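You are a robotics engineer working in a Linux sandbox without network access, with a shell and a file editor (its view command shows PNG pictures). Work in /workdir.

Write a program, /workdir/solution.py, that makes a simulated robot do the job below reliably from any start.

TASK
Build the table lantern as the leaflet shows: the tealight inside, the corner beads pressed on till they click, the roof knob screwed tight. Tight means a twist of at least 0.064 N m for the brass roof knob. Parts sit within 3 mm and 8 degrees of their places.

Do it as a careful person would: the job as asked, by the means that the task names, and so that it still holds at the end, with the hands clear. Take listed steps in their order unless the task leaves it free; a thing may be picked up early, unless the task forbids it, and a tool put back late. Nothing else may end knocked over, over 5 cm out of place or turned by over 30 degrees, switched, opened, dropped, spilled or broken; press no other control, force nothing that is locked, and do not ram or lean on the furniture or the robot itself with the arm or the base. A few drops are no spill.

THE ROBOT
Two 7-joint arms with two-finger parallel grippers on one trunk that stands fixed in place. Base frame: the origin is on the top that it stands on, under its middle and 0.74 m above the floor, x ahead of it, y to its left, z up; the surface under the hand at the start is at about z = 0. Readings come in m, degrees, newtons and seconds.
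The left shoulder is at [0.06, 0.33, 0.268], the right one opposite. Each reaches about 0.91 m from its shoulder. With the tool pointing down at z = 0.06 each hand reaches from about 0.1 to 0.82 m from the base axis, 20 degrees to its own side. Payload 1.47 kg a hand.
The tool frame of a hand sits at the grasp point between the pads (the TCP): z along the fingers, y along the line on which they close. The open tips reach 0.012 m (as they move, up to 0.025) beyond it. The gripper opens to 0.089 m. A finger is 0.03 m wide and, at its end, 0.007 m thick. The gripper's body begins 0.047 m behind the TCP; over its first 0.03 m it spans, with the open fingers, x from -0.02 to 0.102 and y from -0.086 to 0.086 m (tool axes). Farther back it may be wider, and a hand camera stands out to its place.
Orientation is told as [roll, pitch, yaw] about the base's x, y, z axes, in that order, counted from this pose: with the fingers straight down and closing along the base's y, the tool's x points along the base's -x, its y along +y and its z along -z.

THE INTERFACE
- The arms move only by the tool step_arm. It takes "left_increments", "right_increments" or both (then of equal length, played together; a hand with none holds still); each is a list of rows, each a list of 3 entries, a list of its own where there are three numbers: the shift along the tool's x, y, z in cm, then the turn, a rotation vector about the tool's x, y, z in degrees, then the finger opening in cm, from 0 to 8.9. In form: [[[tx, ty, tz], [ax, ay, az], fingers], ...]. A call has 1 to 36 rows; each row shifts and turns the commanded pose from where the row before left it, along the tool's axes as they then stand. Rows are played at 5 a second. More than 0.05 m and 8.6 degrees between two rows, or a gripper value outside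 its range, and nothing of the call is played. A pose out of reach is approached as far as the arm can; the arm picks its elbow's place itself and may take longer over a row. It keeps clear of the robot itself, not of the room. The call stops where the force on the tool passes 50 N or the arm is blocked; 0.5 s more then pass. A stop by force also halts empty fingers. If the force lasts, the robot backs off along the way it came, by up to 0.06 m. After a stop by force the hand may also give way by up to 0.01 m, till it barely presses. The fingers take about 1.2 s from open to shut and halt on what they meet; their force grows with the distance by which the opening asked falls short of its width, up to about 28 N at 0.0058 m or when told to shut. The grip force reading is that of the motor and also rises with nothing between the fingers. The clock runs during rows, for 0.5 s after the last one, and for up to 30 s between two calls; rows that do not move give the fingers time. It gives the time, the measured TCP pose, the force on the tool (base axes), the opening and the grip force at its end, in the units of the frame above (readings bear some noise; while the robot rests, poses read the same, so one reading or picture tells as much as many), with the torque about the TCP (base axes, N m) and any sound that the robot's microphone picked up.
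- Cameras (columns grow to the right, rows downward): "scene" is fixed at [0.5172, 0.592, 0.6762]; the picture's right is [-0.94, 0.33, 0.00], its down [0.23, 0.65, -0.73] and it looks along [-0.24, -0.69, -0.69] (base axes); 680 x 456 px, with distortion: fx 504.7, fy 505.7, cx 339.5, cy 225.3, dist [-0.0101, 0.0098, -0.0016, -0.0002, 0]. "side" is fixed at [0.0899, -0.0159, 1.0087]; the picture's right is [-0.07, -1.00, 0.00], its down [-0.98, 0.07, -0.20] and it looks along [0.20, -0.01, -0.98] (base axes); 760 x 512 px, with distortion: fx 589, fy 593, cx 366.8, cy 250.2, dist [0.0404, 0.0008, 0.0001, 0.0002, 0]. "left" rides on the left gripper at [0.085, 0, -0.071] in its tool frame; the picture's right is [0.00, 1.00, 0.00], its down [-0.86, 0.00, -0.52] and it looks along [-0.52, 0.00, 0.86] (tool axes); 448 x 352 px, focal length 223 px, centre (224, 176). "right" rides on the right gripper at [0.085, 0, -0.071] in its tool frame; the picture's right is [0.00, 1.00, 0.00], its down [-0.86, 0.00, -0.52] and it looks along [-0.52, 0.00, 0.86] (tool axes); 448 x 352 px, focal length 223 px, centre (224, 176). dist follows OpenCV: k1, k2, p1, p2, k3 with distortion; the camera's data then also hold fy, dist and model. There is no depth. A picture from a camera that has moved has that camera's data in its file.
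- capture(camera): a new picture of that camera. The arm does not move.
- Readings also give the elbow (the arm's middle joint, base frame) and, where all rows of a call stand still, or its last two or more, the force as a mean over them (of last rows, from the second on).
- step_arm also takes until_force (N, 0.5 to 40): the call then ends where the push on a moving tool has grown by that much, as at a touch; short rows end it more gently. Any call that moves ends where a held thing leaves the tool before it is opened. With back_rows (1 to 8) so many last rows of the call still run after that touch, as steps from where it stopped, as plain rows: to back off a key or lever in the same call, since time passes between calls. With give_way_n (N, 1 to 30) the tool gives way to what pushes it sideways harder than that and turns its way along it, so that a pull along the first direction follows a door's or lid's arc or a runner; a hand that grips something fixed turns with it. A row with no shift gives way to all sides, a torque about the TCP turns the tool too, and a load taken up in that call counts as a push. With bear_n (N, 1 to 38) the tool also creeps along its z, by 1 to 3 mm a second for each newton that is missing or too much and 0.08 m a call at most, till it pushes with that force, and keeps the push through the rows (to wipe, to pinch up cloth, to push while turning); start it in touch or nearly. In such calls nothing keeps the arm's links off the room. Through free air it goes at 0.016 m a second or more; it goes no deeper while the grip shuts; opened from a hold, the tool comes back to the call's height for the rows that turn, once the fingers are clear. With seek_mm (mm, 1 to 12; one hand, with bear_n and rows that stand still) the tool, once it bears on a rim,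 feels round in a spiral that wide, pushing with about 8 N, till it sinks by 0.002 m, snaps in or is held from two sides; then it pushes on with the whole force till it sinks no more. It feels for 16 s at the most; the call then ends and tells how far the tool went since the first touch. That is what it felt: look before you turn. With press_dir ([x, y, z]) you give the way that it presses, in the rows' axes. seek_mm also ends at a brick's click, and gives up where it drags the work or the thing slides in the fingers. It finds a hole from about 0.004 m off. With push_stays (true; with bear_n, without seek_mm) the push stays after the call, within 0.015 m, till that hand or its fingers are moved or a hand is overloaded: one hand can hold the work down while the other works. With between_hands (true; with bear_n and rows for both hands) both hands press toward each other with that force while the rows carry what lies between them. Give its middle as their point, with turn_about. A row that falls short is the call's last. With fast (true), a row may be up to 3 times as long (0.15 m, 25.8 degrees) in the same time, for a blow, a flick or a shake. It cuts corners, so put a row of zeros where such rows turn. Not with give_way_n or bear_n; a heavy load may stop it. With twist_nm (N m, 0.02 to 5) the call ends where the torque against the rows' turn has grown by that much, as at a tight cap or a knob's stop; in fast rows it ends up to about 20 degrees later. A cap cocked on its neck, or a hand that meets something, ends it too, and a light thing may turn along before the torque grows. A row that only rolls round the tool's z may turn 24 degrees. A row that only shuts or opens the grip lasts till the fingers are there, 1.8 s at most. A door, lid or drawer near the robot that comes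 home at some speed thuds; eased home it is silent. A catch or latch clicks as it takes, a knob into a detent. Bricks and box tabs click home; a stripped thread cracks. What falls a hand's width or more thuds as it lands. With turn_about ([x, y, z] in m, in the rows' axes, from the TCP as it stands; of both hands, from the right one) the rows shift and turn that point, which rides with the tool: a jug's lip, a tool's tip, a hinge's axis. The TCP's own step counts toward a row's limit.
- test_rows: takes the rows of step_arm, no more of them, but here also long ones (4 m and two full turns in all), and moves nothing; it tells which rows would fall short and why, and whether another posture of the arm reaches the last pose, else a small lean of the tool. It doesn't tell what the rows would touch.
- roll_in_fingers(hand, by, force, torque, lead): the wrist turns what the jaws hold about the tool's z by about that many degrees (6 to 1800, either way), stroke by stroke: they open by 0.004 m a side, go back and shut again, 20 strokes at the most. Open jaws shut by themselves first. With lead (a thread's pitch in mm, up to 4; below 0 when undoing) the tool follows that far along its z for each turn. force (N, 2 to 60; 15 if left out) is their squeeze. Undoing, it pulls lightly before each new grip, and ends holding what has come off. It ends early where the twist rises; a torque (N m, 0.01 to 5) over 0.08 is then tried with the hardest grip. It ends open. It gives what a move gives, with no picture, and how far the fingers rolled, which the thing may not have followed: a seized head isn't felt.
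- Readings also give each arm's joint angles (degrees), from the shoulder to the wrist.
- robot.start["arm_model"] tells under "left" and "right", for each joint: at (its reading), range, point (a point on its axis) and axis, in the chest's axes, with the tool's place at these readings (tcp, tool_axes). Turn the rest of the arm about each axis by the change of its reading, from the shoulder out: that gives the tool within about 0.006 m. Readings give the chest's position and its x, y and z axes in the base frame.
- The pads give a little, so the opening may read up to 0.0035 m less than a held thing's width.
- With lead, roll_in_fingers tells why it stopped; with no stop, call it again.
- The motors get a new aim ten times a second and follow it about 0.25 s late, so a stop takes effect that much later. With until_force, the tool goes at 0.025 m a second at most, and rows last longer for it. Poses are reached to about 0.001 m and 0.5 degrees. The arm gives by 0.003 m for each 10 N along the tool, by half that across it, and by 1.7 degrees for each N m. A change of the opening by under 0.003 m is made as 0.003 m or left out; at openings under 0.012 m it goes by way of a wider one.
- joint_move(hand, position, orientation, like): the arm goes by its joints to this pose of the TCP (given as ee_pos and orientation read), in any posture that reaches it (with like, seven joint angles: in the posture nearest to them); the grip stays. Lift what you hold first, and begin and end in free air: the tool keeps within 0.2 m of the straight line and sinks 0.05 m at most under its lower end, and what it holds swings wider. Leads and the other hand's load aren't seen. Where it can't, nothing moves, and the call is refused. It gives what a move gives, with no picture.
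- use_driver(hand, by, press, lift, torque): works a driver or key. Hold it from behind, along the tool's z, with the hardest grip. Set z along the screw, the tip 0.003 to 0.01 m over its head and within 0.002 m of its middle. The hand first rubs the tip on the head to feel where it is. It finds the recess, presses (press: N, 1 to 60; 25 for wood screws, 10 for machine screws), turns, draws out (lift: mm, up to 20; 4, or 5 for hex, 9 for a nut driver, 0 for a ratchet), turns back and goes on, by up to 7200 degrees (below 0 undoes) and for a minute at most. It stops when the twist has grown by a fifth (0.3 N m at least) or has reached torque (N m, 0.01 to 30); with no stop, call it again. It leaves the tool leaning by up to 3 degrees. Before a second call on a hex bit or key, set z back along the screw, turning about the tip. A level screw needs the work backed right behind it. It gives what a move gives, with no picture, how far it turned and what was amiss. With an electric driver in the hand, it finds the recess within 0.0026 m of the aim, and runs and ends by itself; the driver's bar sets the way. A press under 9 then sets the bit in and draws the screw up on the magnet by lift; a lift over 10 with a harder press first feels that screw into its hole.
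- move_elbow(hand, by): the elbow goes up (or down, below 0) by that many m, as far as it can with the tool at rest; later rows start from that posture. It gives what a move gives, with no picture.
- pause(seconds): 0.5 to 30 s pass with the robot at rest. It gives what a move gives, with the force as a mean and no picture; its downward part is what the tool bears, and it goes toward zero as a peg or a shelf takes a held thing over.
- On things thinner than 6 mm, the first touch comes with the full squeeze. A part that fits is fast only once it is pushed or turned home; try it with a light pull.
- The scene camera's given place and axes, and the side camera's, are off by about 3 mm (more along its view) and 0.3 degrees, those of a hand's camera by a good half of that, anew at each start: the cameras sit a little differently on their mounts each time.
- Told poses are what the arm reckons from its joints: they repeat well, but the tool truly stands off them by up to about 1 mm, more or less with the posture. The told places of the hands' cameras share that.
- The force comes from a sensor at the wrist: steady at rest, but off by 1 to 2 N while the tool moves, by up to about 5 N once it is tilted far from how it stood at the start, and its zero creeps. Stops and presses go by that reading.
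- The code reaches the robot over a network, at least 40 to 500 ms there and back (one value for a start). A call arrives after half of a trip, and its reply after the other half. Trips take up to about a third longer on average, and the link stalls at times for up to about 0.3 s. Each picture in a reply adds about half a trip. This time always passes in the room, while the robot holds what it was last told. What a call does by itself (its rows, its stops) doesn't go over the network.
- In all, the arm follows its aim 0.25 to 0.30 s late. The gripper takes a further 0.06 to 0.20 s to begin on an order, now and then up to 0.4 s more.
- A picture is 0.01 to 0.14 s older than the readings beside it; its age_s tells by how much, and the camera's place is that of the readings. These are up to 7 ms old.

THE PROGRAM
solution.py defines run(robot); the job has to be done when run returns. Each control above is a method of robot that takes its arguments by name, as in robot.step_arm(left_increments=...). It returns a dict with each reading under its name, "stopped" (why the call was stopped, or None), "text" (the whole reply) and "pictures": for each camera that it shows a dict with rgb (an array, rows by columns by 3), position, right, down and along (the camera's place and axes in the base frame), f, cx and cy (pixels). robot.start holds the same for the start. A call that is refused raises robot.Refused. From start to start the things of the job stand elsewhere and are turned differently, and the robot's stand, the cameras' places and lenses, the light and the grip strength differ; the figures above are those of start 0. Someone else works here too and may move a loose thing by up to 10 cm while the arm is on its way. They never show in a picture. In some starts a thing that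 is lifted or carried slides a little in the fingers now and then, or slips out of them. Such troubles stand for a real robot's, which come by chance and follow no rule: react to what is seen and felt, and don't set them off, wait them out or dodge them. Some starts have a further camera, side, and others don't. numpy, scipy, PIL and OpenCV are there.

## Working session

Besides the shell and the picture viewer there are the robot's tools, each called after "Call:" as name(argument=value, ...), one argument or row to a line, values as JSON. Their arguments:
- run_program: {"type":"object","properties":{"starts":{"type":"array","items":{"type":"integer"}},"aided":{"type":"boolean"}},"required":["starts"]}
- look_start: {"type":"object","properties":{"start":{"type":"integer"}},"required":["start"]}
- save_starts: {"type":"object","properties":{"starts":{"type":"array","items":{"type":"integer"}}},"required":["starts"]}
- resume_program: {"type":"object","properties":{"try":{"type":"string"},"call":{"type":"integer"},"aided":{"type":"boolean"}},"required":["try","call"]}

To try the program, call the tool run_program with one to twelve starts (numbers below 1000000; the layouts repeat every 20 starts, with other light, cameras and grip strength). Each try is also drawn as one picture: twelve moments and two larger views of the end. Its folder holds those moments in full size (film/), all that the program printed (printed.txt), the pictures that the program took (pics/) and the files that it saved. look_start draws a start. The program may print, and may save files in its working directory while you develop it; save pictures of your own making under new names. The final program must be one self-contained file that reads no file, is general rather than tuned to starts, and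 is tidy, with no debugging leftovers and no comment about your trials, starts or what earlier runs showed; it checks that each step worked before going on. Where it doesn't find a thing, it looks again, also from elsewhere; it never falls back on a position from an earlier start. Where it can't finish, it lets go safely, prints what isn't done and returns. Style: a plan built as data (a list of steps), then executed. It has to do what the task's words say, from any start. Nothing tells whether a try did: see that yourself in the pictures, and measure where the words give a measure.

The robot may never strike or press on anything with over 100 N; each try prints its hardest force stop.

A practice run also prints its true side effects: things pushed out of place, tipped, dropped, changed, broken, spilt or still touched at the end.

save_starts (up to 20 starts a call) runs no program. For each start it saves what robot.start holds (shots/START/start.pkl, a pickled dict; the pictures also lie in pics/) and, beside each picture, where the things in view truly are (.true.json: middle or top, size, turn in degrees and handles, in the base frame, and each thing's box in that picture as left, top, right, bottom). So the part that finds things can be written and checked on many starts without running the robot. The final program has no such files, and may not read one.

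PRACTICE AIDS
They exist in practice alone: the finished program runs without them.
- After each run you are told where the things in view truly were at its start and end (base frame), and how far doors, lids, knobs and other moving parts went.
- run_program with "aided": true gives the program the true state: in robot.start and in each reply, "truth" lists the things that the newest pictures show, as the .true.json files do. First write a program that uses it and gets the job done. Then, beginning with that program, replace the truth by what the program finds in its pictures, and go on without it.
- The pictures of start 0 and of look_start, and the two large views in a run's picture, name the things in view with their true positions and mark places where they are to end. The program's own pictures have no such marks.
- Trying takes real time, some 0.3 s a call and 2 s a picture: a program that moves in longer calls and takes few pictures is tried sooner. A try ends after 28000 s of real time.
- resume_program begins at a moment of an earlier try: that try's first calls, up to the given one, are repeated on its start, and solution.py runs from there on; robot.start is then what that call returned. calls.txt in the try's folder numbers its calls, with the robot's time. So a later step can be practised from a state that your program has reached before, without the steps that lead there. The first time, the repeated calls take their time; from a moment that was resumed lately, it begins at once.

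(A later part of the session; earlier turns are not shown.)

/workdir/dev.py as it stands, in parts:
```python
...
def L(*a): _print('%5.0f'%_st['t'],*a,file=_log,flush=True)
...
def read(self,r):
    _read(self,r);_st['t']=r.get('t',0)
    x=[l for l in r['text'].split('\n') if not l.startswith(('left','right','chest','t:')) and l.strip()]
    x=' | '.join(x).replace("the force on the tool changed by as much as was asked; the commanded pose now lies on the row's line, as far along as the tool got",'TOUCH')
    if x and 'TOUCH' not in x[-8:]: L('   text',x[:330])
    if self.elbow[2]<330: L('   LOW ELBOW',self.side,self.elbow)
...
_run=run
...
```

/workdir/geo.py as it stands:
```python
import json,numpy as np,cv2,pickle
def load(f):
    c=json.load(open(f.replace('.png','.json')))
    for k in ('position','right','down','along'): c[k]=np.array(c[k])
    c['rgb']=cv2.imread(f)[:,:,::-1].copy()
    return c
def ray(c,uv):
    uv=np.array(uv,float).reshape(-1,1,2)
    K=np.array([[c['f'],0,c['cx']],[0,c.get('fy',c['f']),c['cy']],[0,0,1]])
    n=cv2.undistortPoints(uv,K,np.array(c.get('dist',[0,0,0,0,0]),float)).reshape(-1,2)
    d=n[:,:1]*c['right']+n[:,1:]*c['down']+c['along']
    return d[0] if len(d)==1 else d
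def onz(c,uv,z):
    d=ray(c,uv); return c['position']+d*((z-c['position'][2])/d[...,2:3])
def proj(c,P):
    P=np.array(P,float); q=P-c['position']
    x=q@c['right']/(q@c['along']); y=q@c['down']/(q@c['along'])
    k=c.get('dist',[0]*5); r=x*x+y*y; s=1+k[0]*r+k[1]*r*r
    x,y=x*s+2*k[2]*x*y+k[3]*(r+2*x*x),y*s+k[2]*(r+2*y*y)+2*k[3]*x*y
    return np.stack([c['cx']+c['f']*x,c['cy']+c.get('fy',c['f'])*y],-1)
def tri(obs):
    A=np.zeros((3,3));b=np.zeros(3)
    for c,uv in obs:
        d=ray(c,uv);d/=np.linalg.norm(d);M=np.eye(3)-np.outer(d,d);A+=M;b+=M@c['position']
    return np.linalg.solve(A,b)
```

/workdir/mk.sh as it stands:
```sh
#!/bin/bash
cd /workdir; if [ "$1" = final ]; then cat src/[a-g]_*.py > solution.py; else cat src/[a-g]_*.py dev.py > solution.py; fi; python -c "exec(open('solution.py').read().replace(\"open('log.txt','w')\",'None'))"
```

```bash
cd /workdir && cat src/g_job.py dev.py
```

```text
# ---------------------------------------------------------------- the work

HOVER, GENTLY, GUARD = 100.0, 4.0, 6.0
SURVEY = {"left": (130, -100), "right": (-20, -250, -480)}
NUDGES = ((0, 0), (0, 0), (.9, 0), (-.9, 0), (0, .9), (0, -.9), (0, 0))
TIGHT = .064


class Job:
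    """The robot at the bench. One hand works while the other waits at its side."""

    def __init__(self, robot):
        self.hands = [Hand(robot, side) for side in ("right", "left")]
        self.bench = Bench()
        self.held = None    # the part between the fingers, in the tool's frame

    @property
    def hand(self):
        return self.hands[0]

    # ------------------------------------------------ moving

    def go(self, *way, **options):
        stopped = self.hand.move(*way, **options)
        if stopped or (way and not self.hand.pose.near(way[-1], 4, 2)):
            raise Trouble(stopped or "the arm fell short")

    def load(self):
        return np.concatenate([gripper(self.hand.grip), solid_of([self.held] if self.held else [])])

    def travel(self, goal, grip=None):
        """Goes to a pose: up, across at a safe height, and down with care."""
        hand, obstacles = self.hand, self.bench.solid()
        if not (hand.aim.at_height(0).near(goal.at_height(0), 15, 10)):
            start, end = (pose.at_height(max(pose.p[2], TRAVEL)) for pose in (hand.aim, goal))
            a, b = (hand.polar(pose, hand.wrist(pose)) for pose in (start, end))
            bearing = np.clip((a[1] + b[1]) / 2, -50, 50)
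            middle = [hand.from_polar(min((a[0] + b[0]) / 2, 380), bearing, max(c[2], a[2], b[2]),
                                      c[3] + bearing - c[1], *c[4:]) for c in (a, (a + b) / 2, b)]
            ways = [[end]] * (abs(a[1] - b[1]) < 40) + [[middle[1], end], [middle[0], middle[2], end]]
            way = max(ways, key=lambda way: min([20] + [room_for(pose, self.load(), obstacles)
                                                        for pose in hand.path([start] + way) if pose.p[2] >= TRAVEL - 1]))
            self.go(start)
            self.go(*way, grip=grip)
            if hand.elbow[2] < 400 and hand.margin(end) > 60:
                hand.do("move_elbow", by=.3)
                self.go(end)
        self.go(goal, grip=grip, **({"until_force": GUARD} if goal.p[2] < hand.aim.p[2] - 1 < 300 else {}))

    def park(self):
        self.travel(tool_down(140, 640 * self.hand.sign, LOOKOUT, 160 * self.hand.sign))

    def use(self, hand):
        if hand is not self.hand:
            self.park()
            self.hands.reverse()

    # ------------------------------------------------ looking

    def survey(self, variant=0):
        """Pictures of the whole table; each variant is taken from other places."""
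        x, turn = ((320, 0), (230, 30), (400, -30))[variant % 3]
        views = []
        for hand in list(self.hands):
            self.use(hand)
            for y in SURVEY[hand.side]:
                self.travel(tool_down(x, y, LOOKOUT, (90 + turn) * hand.sign), grip=OPEN)
                views.append(hand.look())
        self.bench.views = views
        return views

    def look_over(self, place):
        """Pictures of a place from high above, from two sides."""
        hand = self.hand
        out = place - hand.shoulder
        for wrist in (-60, 60):
            yaw = heading(out) + hand.sign * (wrist + 180)
            self.travel(hand.from_polar(np.clip(norm(out[:2]), 220, 560), heading(out), 40, yaw, 0, 0, 0), grip=OPEN)
            yield hand.look()

    def search(self, kind, last_seen=None):
        """Looks for a part round where it was last seen, then all over the table."""
        if last_seen is not None:
            for part in self.bench.find(kind, list(self.look_over(last_seen)), enough=.45):
                return part
        for variant in (1, 2, 0):
            for part in self.bench.find(kind, self.survey(variant)):
                return part
        raise GiveUp(f"the {kind.name} is nowhere to be seen")

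    def measure(self, part, view, doubt):
        """Puts a loose part's pose right from a close picture."""
        kind, shifts = part.kind, (0, -doubt, doubt) if doubt > 2 else (0,)
        guesses = [part.pose.nudged((x, y, 0, 0, 0, turn)) for x in shifts for y in shifts for turn in kind.lookalikes]
        blinds = self.bench.solid(without=part)[1:]
        pose, share = max((fit(kind.edges, guess, [view], (3, 3, .7, kind.lean, .3, 4), (5, 3, 2, 1.5), blinds)
                           for guess in guesses), key=lambda result: result[1])
        if share < .5:
            raise Missing(part)
        part.pose = upright(*pose.p[:2], part.pose.p[2], pose.yaw if kind.symmetry else 0)

    def measure_lantern(self, views, mount_spread=0):
        bench = self.bench
        edges = edges_of([part for part in bench.built if part.kind in (BASE, POST, FRAME)], bench.built)
        blinds = grown(bench.solid()[1:], -.6)
        if self.held:
            blinds = np.concatenate([blinds, grown(placed(self.held.solid, self.hand.pose), 1)])
        guess = standing(BASE, bench.lantern)
        pose, share = max((fit(edges, guess, views, (3, 3, .6, .15, .15, 2), reaches, blinds, mount_spread)
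                           for reaches in ((4, 3, 2, 1.5), (12, 8, 5, 3, 2, 1.5))), key=lambda result: result[1])
        if share < .5:
            raise Missing(bench.built[0])
        bench.lantern = pose

    def measure_held(self, view):
        """Finds how the part lies between the pads, where it may have slid or swung."""
        pads, kind = Pose((0, 0, 18)), self.held.kind
        part = Part(kind, pads.inverse() @ self.held.pose)

        def edges(eye):
            return part.edges(eye) * vec(1, 1, 0)[:, None]

        guesses = [(0, 0, 0)] + [(x, z, swing) for x in (-3, 0, 3) for z in (0, 4) for swing in (-5, 0, 5)]
        results = [fit(edges, (self.hand.pose @ pads).nudged((x, 0, z, 0, swing, 0)), [view], (2, .4, 2, .4, 2, .5))
                   for x, z, swing in guesses]
        pose, share = results[0] if results[0][1] > max(share for _, share in results) - .08 \
            else max(results, key=lambda result: result[1])
        if share < .4:
            raise Trouble(f"the {kind.name} is not seen between the fingers")
        self.held.pose = self.hand.pose.inverse() @ pose @ part.pose

    def calibrate(self):
        """Learns how the hand's camera is mounted by looking at the lantern from all round."""
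        hand, middle = self.hand, self.bench.lantern.p
        low = heights(solid_of(self.bench.built))[1].max() + 45
        poses = [tool_down(*middle[:2], height, heading(middle - hand.shoulder) + hand.sign * (wrist + 180))
                 for wrist, height in ((-135, TRAVEL), (-45, low), (45, TRAVEL), (135, low))]
        if hand.calibrated or min(hand.margin(pose) for pose in poses) < 0:
            return
        views = []
        for pose in poses:
            self.travel(pose, grip=OPEN)
            views.append(hand.look())
        self.measure_lantern(views, mount_spread=1.7)
        hand.calibrated = True

    # ------------------------------------------------ handling

    def take(self, part, choose):
        """Picks a part up with the hand and the hold that choose() gives for it."""
        kind = part.kind
        for _ in range(3):
            hand, hold = choose()
            self.use(hand)
            self.calibrate()
            over = (part.pose @ hold).shifted(HOVER * UP)
            self.travel(over, grip=kind.grip.opening)
            self.measure(part, hand.look(), doubt=4)
            if effort(hand, part.pose @ hold, kind.grip.opening, self.bench.solid(without=part)) < np.inf \
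                    and over.near((part.pose @ hold).shifted(HOVER * UP), 15, 10):
                break
        self.travel((part.pose @ hold).shifted(HOVER * UP))
        self.go(part.pose @ hold, until_force=GENTLY)
        self.measure(part, hand.look(), doubt=0)
        if not hand.pose.near(part.pose @ hold, 1.5, 1.5):
            self.go(part.pose @ hold, until_force=GENTLY)
        self.go(grip=0)
        if abs(hand.width - kind.grip.width) > 2:
            raise Missing(part)
        self.held = Part(kind, hand.pose.inverse() @ part.pose)
        self.bench.loose.remove(part)
        self.go(hand.aim.shifted(25 * UP), until_force=20)

    def let_go(self):
        self.go(grip=self.held.kind.grip.opening)
        self.held = None
        self.go(self.hand.aim.shifted(45 * UP), until_force=GUARD)

    def lower(self, goal, force=GENTLY):
        """Lowers the held part till it touches; gives how far it then is above where the goal puts it."""
        self.hand.move(goal.shifted(-4 * UP), until_force=force, shift=4.5)
        if abs(self.hand.width - self.held.kind.grip.width) > 2:
            raise Trouble(f"the {self.held.kind.name} has left the fingers")
        return self.hand.pose.p[2] - goal.p[2]

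    def seating(self, seat):
        """The tool's pose that brings the held part to a seat."""
        cost, goal = best_seating(self.hand, self.held.kind, self.held.pose.inverse(), seat, self.bench.solid())
        if cost == np.inf:
            raise Trouble(f"the {self.held.kind.name} can't be brought to its place as it is held")
        return goal

    def put_aside(self, step):
        """Stands the held part on the felt where it can be taken up again for its step."""
        bench, kind = self.bench, self.held.kind
        radius = np.linalg.norm(corners(kind.solid[0])[:, :2], axis=1).max()
        options = []
        for spot, room in bench.free_spots()[:150:3]:
            there = Part(kind, upright(*spot[:2], 0, (self.hand.pose @ self.held.pose).yaw))
            cost, goal = best_seating(self.hand, kind, self.held.pose.inverse(), there.pose, bench.solid())
            if room > radius + 10 and cost < 30 and len(options) < 5:
                carry = best_carry(bench, self.hands, there, bench.lantern @ step.seat, step.tilts)
                options += [(cost + carry[0], goal)] if carry else []
        if not options:
            raise GiveUp(f"there is no room to put the {kind.name} down")
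        goal = min(options, key=lambda option: option[0])[1]
        self.travel(goal.shifted(30 * UP))
        self.measure_held(self.hand.look())
        goal = self.seating(upright(*(goal @ self.held.pose).p[:2], 0, (goal @ self.held.pose).yaw))
        self.travel(goal.shifted(15 * UP))
        self.lower(goal)
        part = Part(kind, upright(*(self.hand.pose @ self.held.pose).p[:2], 0, (self.hand.pose @ self.held.pose).yaw))
        bench.loose.append(part)
        self.let_go()
        return part

    def fetch(self, step):
        """Gets the step's part into a hand that can fit it, by way of the table if need be."""
        bench, kind = self.bench, step.kind
        if not any(part.kind is kind for part in bench.loose):
            bench.loose.append(self.search(kind))

        def carry(part):
            return best_carry(bench, self.hands, part, bench.lantern @ step.seat, step.tilts)

        def choose():
            options = [carry(part)] if carry(part) else pick_options(bench, self.hands, part, TILTS)
            if not options:
                raise GiveUp(f"the {kind.name} is out of reach")
            return options[0][1:]

        part = min((part for part in bench.loose if part.kind is kind), key=lambda part: (carry(part) or [np.inf])[0])
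        for _ in range(2):
            self.take(part, choose)
            hold = self.held.pose.inverse()
            if best_seating(self.hand, kind, hold, bench.lantern @ step.seat, bench.solid())[0] < np.inf \
                    and tilt_of(hold) < max(np.abs(step.tilts)) + 3:
                return
            part = self.put_aside(step)
        raise Trouble(f"found no grip on the {kind.name} that gets it to its place")

    def line_up(self, step):
        """Hovers over the seat and measures it and the held part; gives the tool's pose that seats the part."""
        bench, above = self.bench, (step.entry - step.seat.p[2] + 22) * UP
        hosts = [part for part in bench.built if part.kind is step.host and norm((part.pose.p - step.seat.p)[:2]) < 60]
        goal = self.seating(bench.lantern @ step.seat)
        for _ in range(3):
            self.travel(goal.shifted(above))
            view = self.hand.look()
            self.measure_held(view)
            self.measure_lantern([view])
            where = bench.lantern
            if hosts:
                blinds = np.concatenate([grown(bench.solid()[1:], -.6), grown(placed(self.held.solid, view.tool), 1)])
                pose, share = fit(edges_of(hosts, bench.built), where, [view], (.6, .6, .1, 0, 0, .5), (3, 2, 1.5), blinds)
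                where = pose if share > .5 else where
            goal, before = self.seating(upright(*where.at(step.seat.p), (where @ step.seat).yaw)), goal
            if goal.near(before, 4, 2):
                break
        return goal

    def insert(self, step):
        """Lowers the held part into its seat; where it lands on a rim, lifts it and tries again."""
        depth = step.entry - step.seat.p[2]
        for nudge in NUDGES:
            goal = self.line_up(step).shifted(rz(self.hand.pose.yaw) @ (*nudge, 0))
            self.go(goal.shifted((depth + 5) * UP), until_force=GUARD)
            left = self.lower(goal)
            if step.slack < left < depth - 1.5:
                left = self.lower(goal, 2 * GENTLY)
            if left <= step.slack:
                return
            self.go(goal.shifted((depth + 22) * UP), until_force=20)
        raise Trouble(f"the {step.kind.name} does not go in")

    # ------------------------------------------------ the steps

    def take_stock(self, step):
        """Finds the base and the laid-out parts."""
        bench = self.bench
        for hand in self.hands:
            hand.move(hand.aim.at_height(LOOKOUT))
        self.use(self.hands[1])
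        views = self.survey()
        bench.lantern = (bench.find(BASE, views) or [self.search(BASE)])[0].pose
        bench.lantern = upright(*bench.lantern.p, wrap(bench.lantern.yaw, 90))
        for kind, count in STOCK:
            bench.loose += bench.find(kind, views, count)
        if not any(part.kind is RACK for part in bench.loose):
            bench.loose.append(self.search(RACK))
        bench.loose += [Part(POST, rack.pose @ Pose(peg)) for rack in bench.loose if rack.kind is RACK for peg in PEGS]

    def fit_part(self, step):
        if not self.held:
            self.fetch(step)
        self.insert(step)
        self.bench.built.append(Part(step.kind, step.seat))
        self.let_go()

    def press_home(self, step):
        """Presses a bead with the shut fingers until it clicks."""
        hand = self.hand
        if "snap" in hand.heard:
            hand.heard = ""
            return
        self.measure_lantern([hand.look()])
        top = self.bench.lantern.at(step.seat.p + 15 * UP)
        goal = tool_down(*(top + tip_reach(0) * UP), hand.aim.yaw)
        self.go(goal.shifted(25 * UP), grip=0, until_force=GUARD)
        hand.move(goal.shifted(-2 * UP), until_force=GENTLY, shift=4.5)
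        for force in (12, 22, 31, 38):
            if "snap" not in hand.heard:
                hand.move(rest=8, bear_n=force, give_way_n=2)
        clicked, hand.heard = "snap" in hand.heard, ""
        self.go(hand.aim.shifted(30 * UP))
        if not clicked:
            raise Trouble("the bead did not click")

    def screw_on(self, step):
        """Sets the knob on its stud and turns it until it is tight."""
        hand = self.hand
        if not self.held:
            self.fetch(step)
        hand = self.hand
        self.insert(step)
        for _ in range(6):
            if hand.do("roll_in_fingers", by=720, force=20, torque=.08, lead=.7):
                break
        else:
            raise Trouble("the knob does not get tight")
        self.go(grip=step.kind.grip.opening)
        self.go(rest=4)
        zero = hand.twist
        self.go(grip=0)
        for _ in range(12):
            hand.move(hand.aim.nudged((0, 0, 0, 0, 0, 3)), rest=4, bear_n=6)
            if hand.twist - zero > 1.5 * TIGHT:
                break
        self.bench.built.append(Part(step.kind, step.seat))
        self.let_go()

    def stand_back(self, step):
        self.park()

    # ------------------------------------------------ when a step goes wrong

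    def recover(self, trouble):
        hand, bench = self.hand, self.bench
        lost = None
        if self.held and abs(hand.width - self.held.kind.grip.width) > 2:
            lost, self.held = Part(self.held.kind, hand.pose @ self.held.pose), None
        if not self.held:
            hand.move(grip=min(hand.width + 14, OPEN))
        hand.move(hand.aim.at_height(max(hand.aim.p[2], TRAVEL)), until_force=25)
        if isinstance(trouble, Missing):
            lost = trouble.part
        if lost and lost.kind is BASE:
            before, bench.lantern = bench.lantern, None
            pose = self.search(BASE, before.p).pose
            bench.lantern = upright(*pose.p, before.yaw + wrap(pose.yaw - before.yaw, 90))
        elif lost:
            bench.loose = [part for part in bench.loose if part is not lost]
            bench.loose.append(self.search(lost.kind, lost.pose.p))


# ---------------------------------------------------------------- the plan

@dataclass
class Step:
    """The seat is in the lantern's frame. At entry the part's underside passes the first rim that it can land on,
    and within slack of its seat it is home. The host is the sort of part that it goes into."""
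    name: str
    action: Callable
    kind: Kind = None
    seat: Pose = None
    entry: float = 0
    slack: float = 2
    host: Kind = None
    tilts: tuple = TILTS


STOCK = ((LEAFLET, 1), (RACK, 1), (FRAME, 1), (ROOF, 1), (RED, 1), (GREEN, 1), (BLUE, 1), (YELLOW, 1),
         (DISH, 1), (TEALIGHT, 1), (KNOB, 1), (BEAD, 4))
SIDES = ((BLUE, 0), (GREEN, 270), (YELLOW, 180), (RED, 90))

PLAN = [
    Step("find the parts", Job.take_stock),
    Step("dish into the base", Job.fit_part, DISH, upright(0, 0, 14), entry=BASE_TOP),
    Step("tealight into the dish", Job.fit_part, TEALIGHT, upright(0, 0, 16), entry=28, slack=3, host=DISH),
    *[Step(f"post {k + 1} onto its rod", Job.fit_part, POST, upright(*corner, 14, 90 * k), entry=ROD_TOP)
      for k, corner in enumerate(CORNERS)],
    *[Step(f"{kind.name} between its posts", Job.fit_part, kind, upright(0, 0, 0, turn) @ upright(0, ROD, BASE_TOP),
           entry=114, host=POST) for kind, turn in SIDES],
    Step("frame onto the rods", Job.fit_part, FRAME, upright(0, 0, 114), entry=ROD_TOP),
    *[step for k, corner in enumerate(CORNERS) for step in (
        Step(f"bead {k + 1} onto its rod", Job.fit_part, BEAD, upright(*corner, 123), entry=ROD_TOP, slack=4),
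        Step(f"bead {k + 1} pressed till it clicks", Job.press_home, BEAD, upright(*corner, 123)))],
    Step("roof onto the frame", Job.fit_part, ROOF, upright(0, 0, 116), entry=123, slack=2.5, host=FRAME),
    Step("knob screwed tight", Job.screw_on, KNOB, upright(0, 0, 170.3), entry=174, slack=1.5, host=ROOF, tilts=(0,)),
    Step("hands clear", Job.stand_back),
]
TRIES = 6


def run(robot):
    job = Job(robot)
    for number, step in enumerate(PLAN):
        trouble = None
        for _ in range(TRIES):
            try:
                if trouble:
                    job.recover(trouble)
                step.action(job, step)
                break
            except (Trouble, robot.Refused) as error:
                trouble = error
                print(f"{step.name}: {error}")
                if isinstance(error, GiveUp):
                    break
        else:
            trouble = GiveUp()
        if isinstance(trouble, GiveUp):
            print("Not done: " + "; ".join(step.name for step in PLAN[number:]))
            return
    print("The lantern is built.")


# ======== development logging (not part of the final program)
import pickle,time as _time
np.set_printoptions(precision=2,suppress=True,linewidth=200)
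_log=open('log.txt','w');_st={'t':0,'n':0,'job':None,'step':''};_print=print
def L(*a): _print('%5.0f'%_st['t'],*a,file=_log,flush=True)
def print(*a): L('!!',*a);_print('t%.0f'%_st['t'],str(a[0])[:150])
def six(p): return np.r_[p.p,turn_of(rz(-p.yaw)@p.R)[:2],wrap(p.yaw)]
def sixt(p): return np.r_[p.p,turn_of(p.R)]
_read=Hand.read
def read(self,r):
    _read(self,r);_st['t']=r.get('t',0)
    x=[l for l in r['text'].split('\n') if not l.startswith(('left','right','chest','t:')) and l.strip()]
    x=' | '.join(x).replace("the force on the tool changed by as much as was asked; the commanded pose now lies on the row's line, as far along as the tool got",'TOUCH')
    if x and 'TOUCH' not in x[-8:]: L('   text',x[:330])
    if self.elbow[2]<330: L('   LOW ELBOW',self.side,self.elbow)
Hand.read=read
def look(self):
    r=self.robot.capture(camera=self.side);pic=r['pictures'][self.side];job=_st['job']
    rec=dict(pic,side=self.side,tool=(self.pose.p,self.pose.R),width=self.width,mount=self.mount,tag=_st['step'][:14],truth=r.get('truth'),t=_st['t'],
      held=job.held and (job.held.kind.name,job.held.pose.p,job.held.pose.R),lantern=job.bench.lantern and (job.bench.lantern.p,job.bench.lantern.R),
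      built=[(p.kind.name,p.pose.p,p.pose.R) for p in job.bench.built],loose=[(p.kind.name,p.pose.p,p.pose.R) for p in job.bench.loose])
    with open('views.pkl','ab') as f: pickle.dump(rec,f)
    L('  look',_st['n'],self.side[0],self.pose.p.round(),'yaw %.0f tilt %.0f'%(wrap(self.pose.yaw),tilt_of(self.pose)),'q7 %.0f/%.0f'%(self.joints[6],self.wrist(self.pose)),'elb %.0f'%self.elbow[2],'w %.1f'%self.width);_st['n']+=1
    return View(self,pic)
Hand.look=look
_fit=fit;_shares=[]
def fit(*a,**k):
    r=_fit(*a,**k);_shares.append(r[1]);return r
def _wrap(cls,name,after):
    f=getattr(cls,name)
    def g(self,*a,**k):
        _shares.clear();before=after(self,None,None,*a,**k);r='FAIL'
        try: r=f(self,*a,**k);return r
        finally: after(self,before if before is not None else 0,r,*a,**k)
    setattr(cls,name,g)
def sh(): return 'share %.2f (first %.2f)'%(max(_shares),_shares[0]) if _shares else ''
def a_measure(s,b,r,part,view,**k):
    if b is None: return part.pose
    L('    part',part.kind.name,six(b.inverse()@part.pose)[[0,1,5]],sh(),r or '')
def a_lantern(s,b,r,*a,**k):
    if b is None: return s.bench.lantern
    L('    lantern',six(s.bench.lantern),sh(),s.hand.mount if k else '',r or '')
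def a_held(s,b,r,*a,**k):
    if b is None: return s.held.pose
    P=Pose((0,0,18));L('    held',sixt(P.inverse()@s.held.pose@b.inverse()@P),sh(),r or '')
def a_lower(s,b,r,goal,*a,**k):
    if b is None: return 1
    L('    lower',r if r=='FAIL' else round(r,1),'off',(s.hand.pose.p-goal.p)[:2],'F',s.hand.reply[s.hand.side+'_force'],a,'stop' if s.hand.reply['stopped'] else 'free')
def a_find(s,b,r,kind,*a,**k):
    if b is None: return 1
    L('    find',kind.name,r if r=='FAIL' else [six(p.pose)[[0,1,5]].round().tolist() for p in r])
def a_line(s,b,r,step):
    if b is None: return 1
    if r!='FAIL': L('    host shift',(s.bench.lantern@step.seat).inverse().at((r@s.held.pose).p),sh() and _shares[-1])
_wrap(Job,'measure',a_measure);_wrap(Job,'measure_lantern',a_lantern);_wrap(Job,'measure_held',a_held);_wrap(Job,'lower',a_lower);_wrap(Bench,'find',a_find);_wrap(Job,'line_up',a_line)
for _s in PLAN:
    def _a(job,step,f=_s.action):
        _st['job'],_st['step']=job,step.name;L('==',step.name);return f(job,step)
    _s.action=_a
_move=Hand.move
def move(self,*a,**k):
    r=_move(self,*a,**k)
    if 'bear_n' in k: L('    bear',k['bear_n'],self.pose.p,'yaw %.1f'%self.pose.yaw,'twist',self.twist,self.reply[self.side+'_force'])
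    return r
Hand.move=move
_run=run
def run(robot):
    t0=_time.time()
    try: _run(robot)
    finally: L('real %.0f s'%(_time.time()-t0))
```

Call:
run_program(
  starts=[0,5,10],
)

```text
start 0: the program crashed; ended at 2 s after 2 calls; force stops 0; side effects: none; picture: runs/023_start0/film.png
truly, at the start (base frame, m): lantern base middle [0.319, 0.032, 0.066], turned -86.0 degrees; brass tealight dish middle [0.204, -0.095, 0.007], turned -164.0 degrees; tealight middle [0.352, -0.096, 0.009], turned 9.0 degrees; grooved post middle [0.478, 0.272, 0.062], turned 95.0 degrees; grooved post middle [0.483, 0.219, 0.062], turned -175.0 degrees; grooved post middle [0.487, 0.165, 0.062], turned 95.0 degrees; grooved post middle [0.492, 0.111, 0.062], turned -175.0 degrees; red window panel middle [0.494, -0.157, 0.052], turned -90.0 degrees; yellow window panel middle [0.414, -0.273, 0.052], turned -90.0 degrees; green window panel middle [0.494, -0.273, 0.052], turned -90.0 degrees; blue window panel middle [0.414, -0.157, 0.052], turned -90.0 degrees; square frame middle [0.31, 0.222, 0.019], turned -84.0 degrees; copper roof middle [0.226, -0.233, 0.029], turned 30.0 degrees; white corner bead middle [0.499, 0.033, 0.008], turned 75.0 degrees; white corner bead middle [0.447, -0.049, 0.008], turned -39.0 degrees; white corner bead middle [0.189, 0.039, 0.008], turned 111.0 degrees
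truly, at the end (base frame, m): lantern base middle [0.319, 0.032, 0.066], turned -86.0 degrees; brass tealight dish middle [0.204, -0.095, 0.007], turned -164.0 degrees; tealight middle [0.352, -0.096, 0.009], turned 9.0 degrees; grooved post middle [0.478, 0.272, 0.062], turned 95.0 degrees; grooved post middle [0.483, 0.219, 0.062], turned -175.0 degrees; grooved post middle [0.487, 0.165, 0.062], turned 95.0 degrees; grooved post middle [0.492, 0.111, 0.062], turned -175.0 degrees; red window panel middle [0.494, -0.157, 0.052], turned -90.0 degrees; yellow window panel middle [0.414, -0.273, 0.052], turned -90.0 degrees; green window panel middle [0.494, -0.273, 0.052], turned -90.0 degrees; blue window panel middle [0.414, -0.157, 0.052], turned -90.0 degrees; square frame middle [0.31, 0.222, 0.019], turned -84.0 degrees; copper roof middle [0.226, -0.233, 0.029], turned 30.0 degrees; white corner bead middle [0.499, 0.033, 0.008], turned 75.0 degrees; white corner bead middle [0.447, -0.049, 0.008], turned -39.0 degrees; white corner bead middle [0.189, 0.039, 0.008], turned 111.0 degrees
Traceback (most recent call last):
  File "solution.py", line 1347, in run
    try: _run(robot)
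         ~~~~^^^^^^^
  File "solution.py", line 1264, in run
    step.action(job, step)
    ~~~~~~~~~~~^^^^^^^^^^^
  File "solution.py", line 1336, in _a
    _st['job'],_st['step']=job,step.name;L('==',step.name);return f(job,step)
                                                                  ~^^^^^^^^^^
  File "solution.py", line 1134, in take_stock
    self.use(self.hands[1])
    ~~~~~~~~^^^^^^^^^^^^^^^
  File "solution.py", line 906, in use
    self.park()
    ~~~~~~~~~^^
  File "solution.py", line 902, in park
    self.travel(tool_down(140, 640 * self.hand.sign, LOOKOUT, 160 * self.hand.sign))
    ~~~~~~~~~~~^^^^^^^^^^^^^^^^^^^^^^^^^^^^^^^^^^^^^^^^^^^^^^^^^^^^^^^^^^^^^^^^^^^^^
  File "solution.py", line 891, in travel
    ways = [[end]] * (abs(a[1] - b[1]) < 40) + [[middle[1], end], [middle[0], middle[2], end]]
           ~~~~~~~~^~~~~~~~~~~~~~~~~~~~~~~~~
TypeError: can't multiply sequence by non-int of type 'numpy.bool'

start 5: the program crashed; ended at 2 s after 2 calls; force stops 0; side effects: none; picture: runs/023_start5/film.png
truly, at the start (base frame, m): lantern base middle [0.359, 0.003, 0.066], turned -77.0 degrees; brass tealight dish middle [0.184, -0.058, 0.007], turned 141.0 degrees; tealight middle [0.481, 0.035, 0.009], turned -103.0 degrees; grooved post middle [0.463, 0.299, 0.062], turned 94.0 degrees; grooved post middle [0.467, 0.245, 0.062], turned -176.0 degrees; grooved post middle [0.471, 0.191, 0.062], turned 94.0 degrees; grooved post middle [0.474, 0.137, 0.062], turned -176.0 degrees; red window panel middle [0.474, -0.182, 0.052], turned -86.0 degrees; yellow window panel middle [0.403, -0.303, 0.052], turned -86.0 degrees; green window panel middle [0.483, -0.297, 0.052], turned -86.0 degrees; blue window panel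 middle [0.394, -0.188, 0.052], turned -86.0 degrees; square frame middle [0.33, 0.223, 0.019], turned -77.0 degrees; copper roof middle [0.221, -0.333, 0.029], turned -120.0 degrees; white corner bead middle [0.308, 0.34, 0.008], turned 159.0 degrees; white corner bead middle [0.496, -0.032, 0.008], turned -86.0 degrees; white corner bead middle [0.173, 0.186, 0.008], turned -51.0 degrees
truly, at the end (base frame, m): lantern base middle [0.359, 0.003, 0.066], turned -77.0 degrees; brass tealight dish middle [0.184, -0.058, 0.007], turned 141.0 degrees; tealight middle [0.481, 0.035, 0.009], turned -103.0 degrees; grooved post middle [0.463, 0.299, 0.062], turned 94.0 degrees; grooved post middle [0.467, 0.245, 0.062], turned -176.0 degrees; grooved post middle [0.471, 0.191, 0.062], turned 94.0 degrees; grooved post middle [0.474, 0.137, 0.062], turned -176.0 degrees; red window panel middle [0.474, -0.182, 0.052], turned -86.0 degrees; yellow window panel middle [0.403, -0.303, 0.052], turned -86.0 degrees; green window panel middle [0.483, -0.297, 0.052], turned -86.0 degrees; blue window panel middle [0.394, -0.188, 0.052], turned -86.0 degrees; square frame middle [0.33, 0.223, 0.019], turned -77.0 degrees; copper roof middle [0.221, -0.333, 0.029], turned -120.0 degrees; white corner bead middle [0.308, 0.34, 0.008], turned 159.0 degrees; white corner bead middle [0.496, -0.032, 0.008], turned -86.0 degrees; white corner bead middle [0.173, 0.186, 0.008], turned -51.0 degrees
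Traceback (most recent call last):
  File "solution.py", line 1347, in run
    try: _run(robot)
         ~~~~^^^^^^^
  File "solution.py", line 1264, in run
    step.action(job, step)
    ~~~~~~~~~~~^^^^^^^^^^^
  File "solution.py", line 1336, in _a
    _st['job'],_st['step']=job,step.name;L('==',step.name);return f(job,step)
                                                                  ~^^^^^^^^^^
  File "solution.py", line 1134, in take_stock
    self.use(self.hands[1])
    ~~~~~~~~^^^^^^^^^^^^^^^
  File "solution.py", line 906, in use
    self.park()
    ~~~~~~~~~^^
  File "solution.py", line 902, in park
    self.travel(tool_down(140, 640 * self.hand.sign, LOOKOUT, 160 * self.hand.sign))
    ~~~~~~~~~~~^^^^^^^^^^^^^^^^^^^^^^^^^^^^^^^^^^^^^^^^^^^^^^^^^^^^^^^^^^^^^^^^^^^^^
  File "solution.py", line 891, in travel
    ways = [[end]] * (abs(a[1] - b[1]) < 40) + [[middle[1], end], [middle[0], middle[2], end]]
           ~~~~~~~~^~~~~~~~~~~~~~~~~~~~~~~~~
TypeError: can't multiply sequence by non-int of type 'numpy.bool'

start 10: the program crashed; ended at 2 s after 2 calls; force stops 0; side effects: none; picture: runs/023_start10/film.png
truly, at the start (base frame, m): lantern base middle [0.343, -0.02, 0.066], turned -89.0 degrees; brass tealight dish middle [0.336, -0.163, 0.007], turned -169.0 degrees; tealight middle [0.141, -0.084, 0.009], turned 52.0 degrees; grooved post middle [0.465, 0.299, 0.062], turned 98.0 degrees; grooved post middle [0.472, 0.245, 0.062], turned -172.0 degrees; grooved post middle [0.479, 0.192, 0.062], turned 98.0 degrees; grooved post middle [0.486, 0.138, 0.062], turned -172.0 degrees; red window panel middle [0.487, -0.174, 0.052], turned -89.0 degrees; yellow window panel middle [0.408, -0.291, 0.052], turned -89.0 degrees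; green window panel middle [0.488, -0.29, 0.052], turned -89.0 degrees; blue window panel middle [0.407, -0.175, 0.052], turned -89.0 degrees; square frame middle [0.256, 0.218, 0.019], turned -59.0 degrees; copper roof middle [0.201, -0.263, 0.029], turned 168.0 degrees; white corner bead middle [0.469, -0.033, 0.008], turned 52.0 degrees; white corner bead middle [0.232, -0.108, 0.008], turned 0.0 degrees; white corner bead middle [0.55, -0.282, 0.008], turned 72.0 degrees
truly, at the end (base frame, m): lantern base middle [0.343, -0.02, 0.066], turned -89.0 degrees; brass tealight dish middle [0.336, -0.163, 0.007], turned -169.0 degrees; tealight middle [0.141, -0.084, 0.009], turned 52.0 degrees; grooved post middle [0.465, 0.299, 0.062], turned 98.0 degrees; grooved post middle [0.472, 0.245, 0.062], turned -172.0 degrees; grooved post middle [0.479, 0.192, 0.062], turned 98.0 degrees; grooved post middle [0.486, 0.138, 0.062], turned -172.0 degrees; red window panel middle [0.487, -0.174, 0.052], turned -89.0 degrees; yellow window panel middle [0.408, -0.291, 0.052], turned -89.0 degrees; green window panel middle [0.488, -0.29, 0.052], turned -89.0 degrees; blue window panel middle [0.407, -0.175, 0.052], turned -89.0 degrees; square frame middle [0.256, 0.218, 0.019], turned -59.0 degrees; copper roof middle [0.201, -0.263, 0.029], turned 168.0 degrees; white corner bead middle [0.469, -0.033, 0.008], turned 52.0 degrees; white corner bead middle [0.232, -0.108, 0.008], turned 0.0 degrees; white corner bead middle [0.55, -0.282, 0.008], turned 72.0 degrees
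Traceback (most recent call last):
  File "solution.py", line 1347, in run
    try: _run(robot)
         ~~~~^^^^^^^
  File "solution.py", line 1264, in run
    step.action(job, step)
    ~~~~~~~~~~~^^^^^^^^^^^
  File "solution.py", line 1336, in _a
    _st['job'],_st['step']=job,step.name;L('==',step.name);return f(job,step)
                                                                  ~^^^^^^^^^^
  File "solution.py", line 1134, in take_stock
    self.use(self.hands[1])
    ~~~~~~~~^^^^^^^^^^^^^^^
  File "solution.py", line 906, in use
    self.park()
    ~~~~~~~~~^^
  File "solution.py", line 902, in park
    self.travel(tool_down(140, 640 * self.hand.sign, LOOKOUT, 160 * self.hand.sign))
    ~~~~~~~~~~~^^^^^^^^^^^^^^^^^^^^^^^^^^^^^^^^^^^^^^^^^^^^^^^^^^^^^^^^^^^^^^^^^^^^^
  File "solution.py", line 891, in travel
    ways = [[end]] * (abs(a[1] - b[1]) < 40) + [[middle[1], end], [middle[0], middle[2], end]]
           ~~~~~~~~^~~~~~~~~~~~~~~~~~~~~~~~~
TypeError: can't multiply sequence by non-int of type 'numpy.bool'
```

```bash
cd /workdir && sed -i 's/ways = \[\[end\]\] \* (abs(a\[1\] - b\[1\]) < 40)/ways = [[end]] * int(abs(a[1] - b[1]) < 40)/' src/g_job.py && python - <<'E'
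s=open('dev.py').read()
s=s.replace("""    try: _run(robot)
    finally""","""    try: _run(robot)
    except Exception as e:
        import traceback;L(traceback.format_exc());_print('CRASH',repr(e)[:200],traceback.extract_tb(e.__traceback__)[-1][1:3]);raise SystemExit(1)
    finally""")
open('dev.py','w').write(s)
E
./mk.sh; cat dbg.py
```

```text
import glob,types,pickle,time
for f in sorted(glob.glob('/workdir/src/[a-f]_*.py')): exec(open(f).read())
from geo import load
from mont import mont
np.set_printoptions(precision=2,suppress=True,linewidth=170)
class FH:
    def __init__(s,mount=None): s.mount=np.zeros(6) if mount is None else np.array(mount,float);s.balance=np.ones(3)
def mkview(c,hand,width=88.9):
    if isinstance(c,str): c=load(c)
    hand.pose=Pose(1000*np.array(c['position']),np.array([c['right'],c['down'],c['along']]).T)@CAMERA_IN_TOOL.inverse();hand.width=width
    return View(hand,c)
def overlay(v,fn,pose,k=4,blinds=None,crop=12,gain=1):
    im=cv2.resize(np.clip(v.image[:,:,::-1]*gain,0,255).astype(np.uint8),None,fx=k,fy=k,interpolation=cv2.INTER_CUBIC)
    E=placed(fn(pose.inverse().at(v.camera.p)),pose);P0=v.pixels(E[:,0]);E=E[v.sees(E[:,0],blinds)]
    if not len(E): return im[:50,:50]
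    q,n,ok=v.match(E,1.5);P=v.pixels(E[:,0])
    for a,b,o in zip(P,q,ok): cv2.circle(im,tuple(np.round((a+.5)*k-.5).astype(int).tolist()),1,(255,0,0) if o and norm(a-b)<.7 else (0,0,255),-1)
    if crop is None: return im
    a=np.maximum((P.min(0)-crop)*k,0).astype(int);b=((P.max(0)+crop)*k).astype(int)
    return im[a[1]:b[1],a[0]:b[0]]
def six(p): return np.r_[p.p,turn_of(rz(-p.yaw)@p.R)[:2],wrap(p.yaw)]
def recs(run):
    out=[]
    with open(glob.glob(f'/workdir/runs/{run}*/views.pkl')[0],'rb') as f:
        while True:
            try: out.append(pickle.load(f))
            except EOFError: return out
def rview(r,H=None):
    H=H or FH(r['mount']);H.pose=Pose(*r['tool']);H.width=r['width'];return View(H,r)
def sheet(R,cols=4,scale=1,idx=None):
    idx=range(len(R)) if idx is None else idx
    mont([R[i]['rgb'][:,:,::-1].copy() for i in idx],'v/a.png',cols,scale,[f"{i} {R[i]['tag']}" for i in idx])
CAMERA_IN_TOOL = Pose((85, 0, -71), np.array([[0, -.8556, -.5176], [1, 0, 0], [0, -.5176, .8556]]))
```

Call:
run_program(
  starts=[0],
)

```text
start 0: the program ran to its end; ended at 836 s after 458 calls; force stops 0; side effects: none; picture: runs/024_start0/film.png
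truly, at the start (base frame, m): lantern base middle [0.319, 0.032, 0.066], turned -86.0 degrees; brass tealight dish middle [0.204, -0.095, 0.007], turned -164.0 degrees; tealight middle [0.352, -0.096, 0.009], turned 9.0 degrees; grooved post middle [0.478, 0.272, 0.062], turned 95.0 degrees; grooved post middle [0.483, 0.219, 0.062], turned -175.0 degrees; grooved post middle [0.487, 0.165, 0.062], turned 95.0 degrees; grooved post middle [0.492, 0.111, 0.062], turned -175.0 degrees; red window panel middle [0.494, -0.157, 0.052], turned -90.0 degrees; yellow window panel middle [0.414, -0.273, 0.052], turned -90.0 degrees; green window panel middle [0.494, -0.273, 0.052], turned -90.0 degrees; blue window panel middle [0.414, -0.157, 0.052], turned -90.0 degrees; square frame middle [0.31, 0.222, 0.019], turned -84.0 degrees; copper roof middle [0.226, -0.233, 0.029], turned 30.0 degrees; white corner bead middle [0.499, 0.033, 0.008], turned 75.0 degrees; white corner bead middle [0.447, -0.049, 0.008], turned -39.0 degrees; white corner bead middle [0.189, 0.039, 0.008], turned 111.0 degrees
truly, at the end (base frame, m): lantern base middle [0.306, 0.011, 0.066], turned -94.0 degrees; brass tealight dish middle [0.306, 0.012, 0.021], turned 162.0 degrees; tealight middle [0.307, 0.012, 0.026], turned -25.0 degrees; grooved post middle [0.36, 0.057, 0.064], turned 176.0 degrees; grooved post middle [0.26, 0.065, 0.064], turned -94.0 degrees; grooved post middle [0.252, -0.035, 0.064], turned -4.0 degrees; grooved post middle [0.352, -0.043, 0.064], turned 86.0 degrees; red window panel middle [0.256, 0.015, 0.066], turned 86.0 degrees; yellow window panel middle [0.303, -0.039, 0.066], turned -4.0 degrees; green window panel middle [0.356, 0.007, 0.066], turned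 86.0 degrees; blue window panel middle [0.309, 0.061, 0.066], turned -4.0 degrees; square frame middle [0.306, 0.011, 0.119], turned -94.0 degrees; copper roof middle [0.226, -0.233, 0.029], turned 30.0 degrees; white corner bead middle [0.499, 0.033, 0.008], turned 75.0 degrees; white corner bead middle [0.447, -0.049, 0.008], turned -39.0 degrees; white corner bead middle [0.36, 0.057, 0.131], turned 76.0 degrees
t414 blue panel between its posts: the blue panel does not go in
t449 green panel between its posts: the green panel is not where it was
t493 green panel between its posts: stopped in row 1 (right hand): the force on the tool changed by as much as was asked; the commanded pose now lies on th
t523 yellow panel between its posts: the yellow panel is not where it was
t586 red panel between its posts: the red panel is not where it was
t727 bead 1 pressed till it clicks: the arm fell short
t748 bead 1 pressed till it clicks: the arm fell short
t770 bead 1 pressed till it clicks: the arm fell short
t792 bead 1 pressed till it clicks: the arm fell short
t814 bead 1 pressed till it clicks: the arm fell short
t836 bead 1 pressed till it clicks: the arm fell short
t836 Not done: bead 1 pressed till it clicks; bead 2 onto its rod; bead 2 pressed till it clicks; bead 3 onto its rod; bead 3 pressed till it clicks; bead
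```

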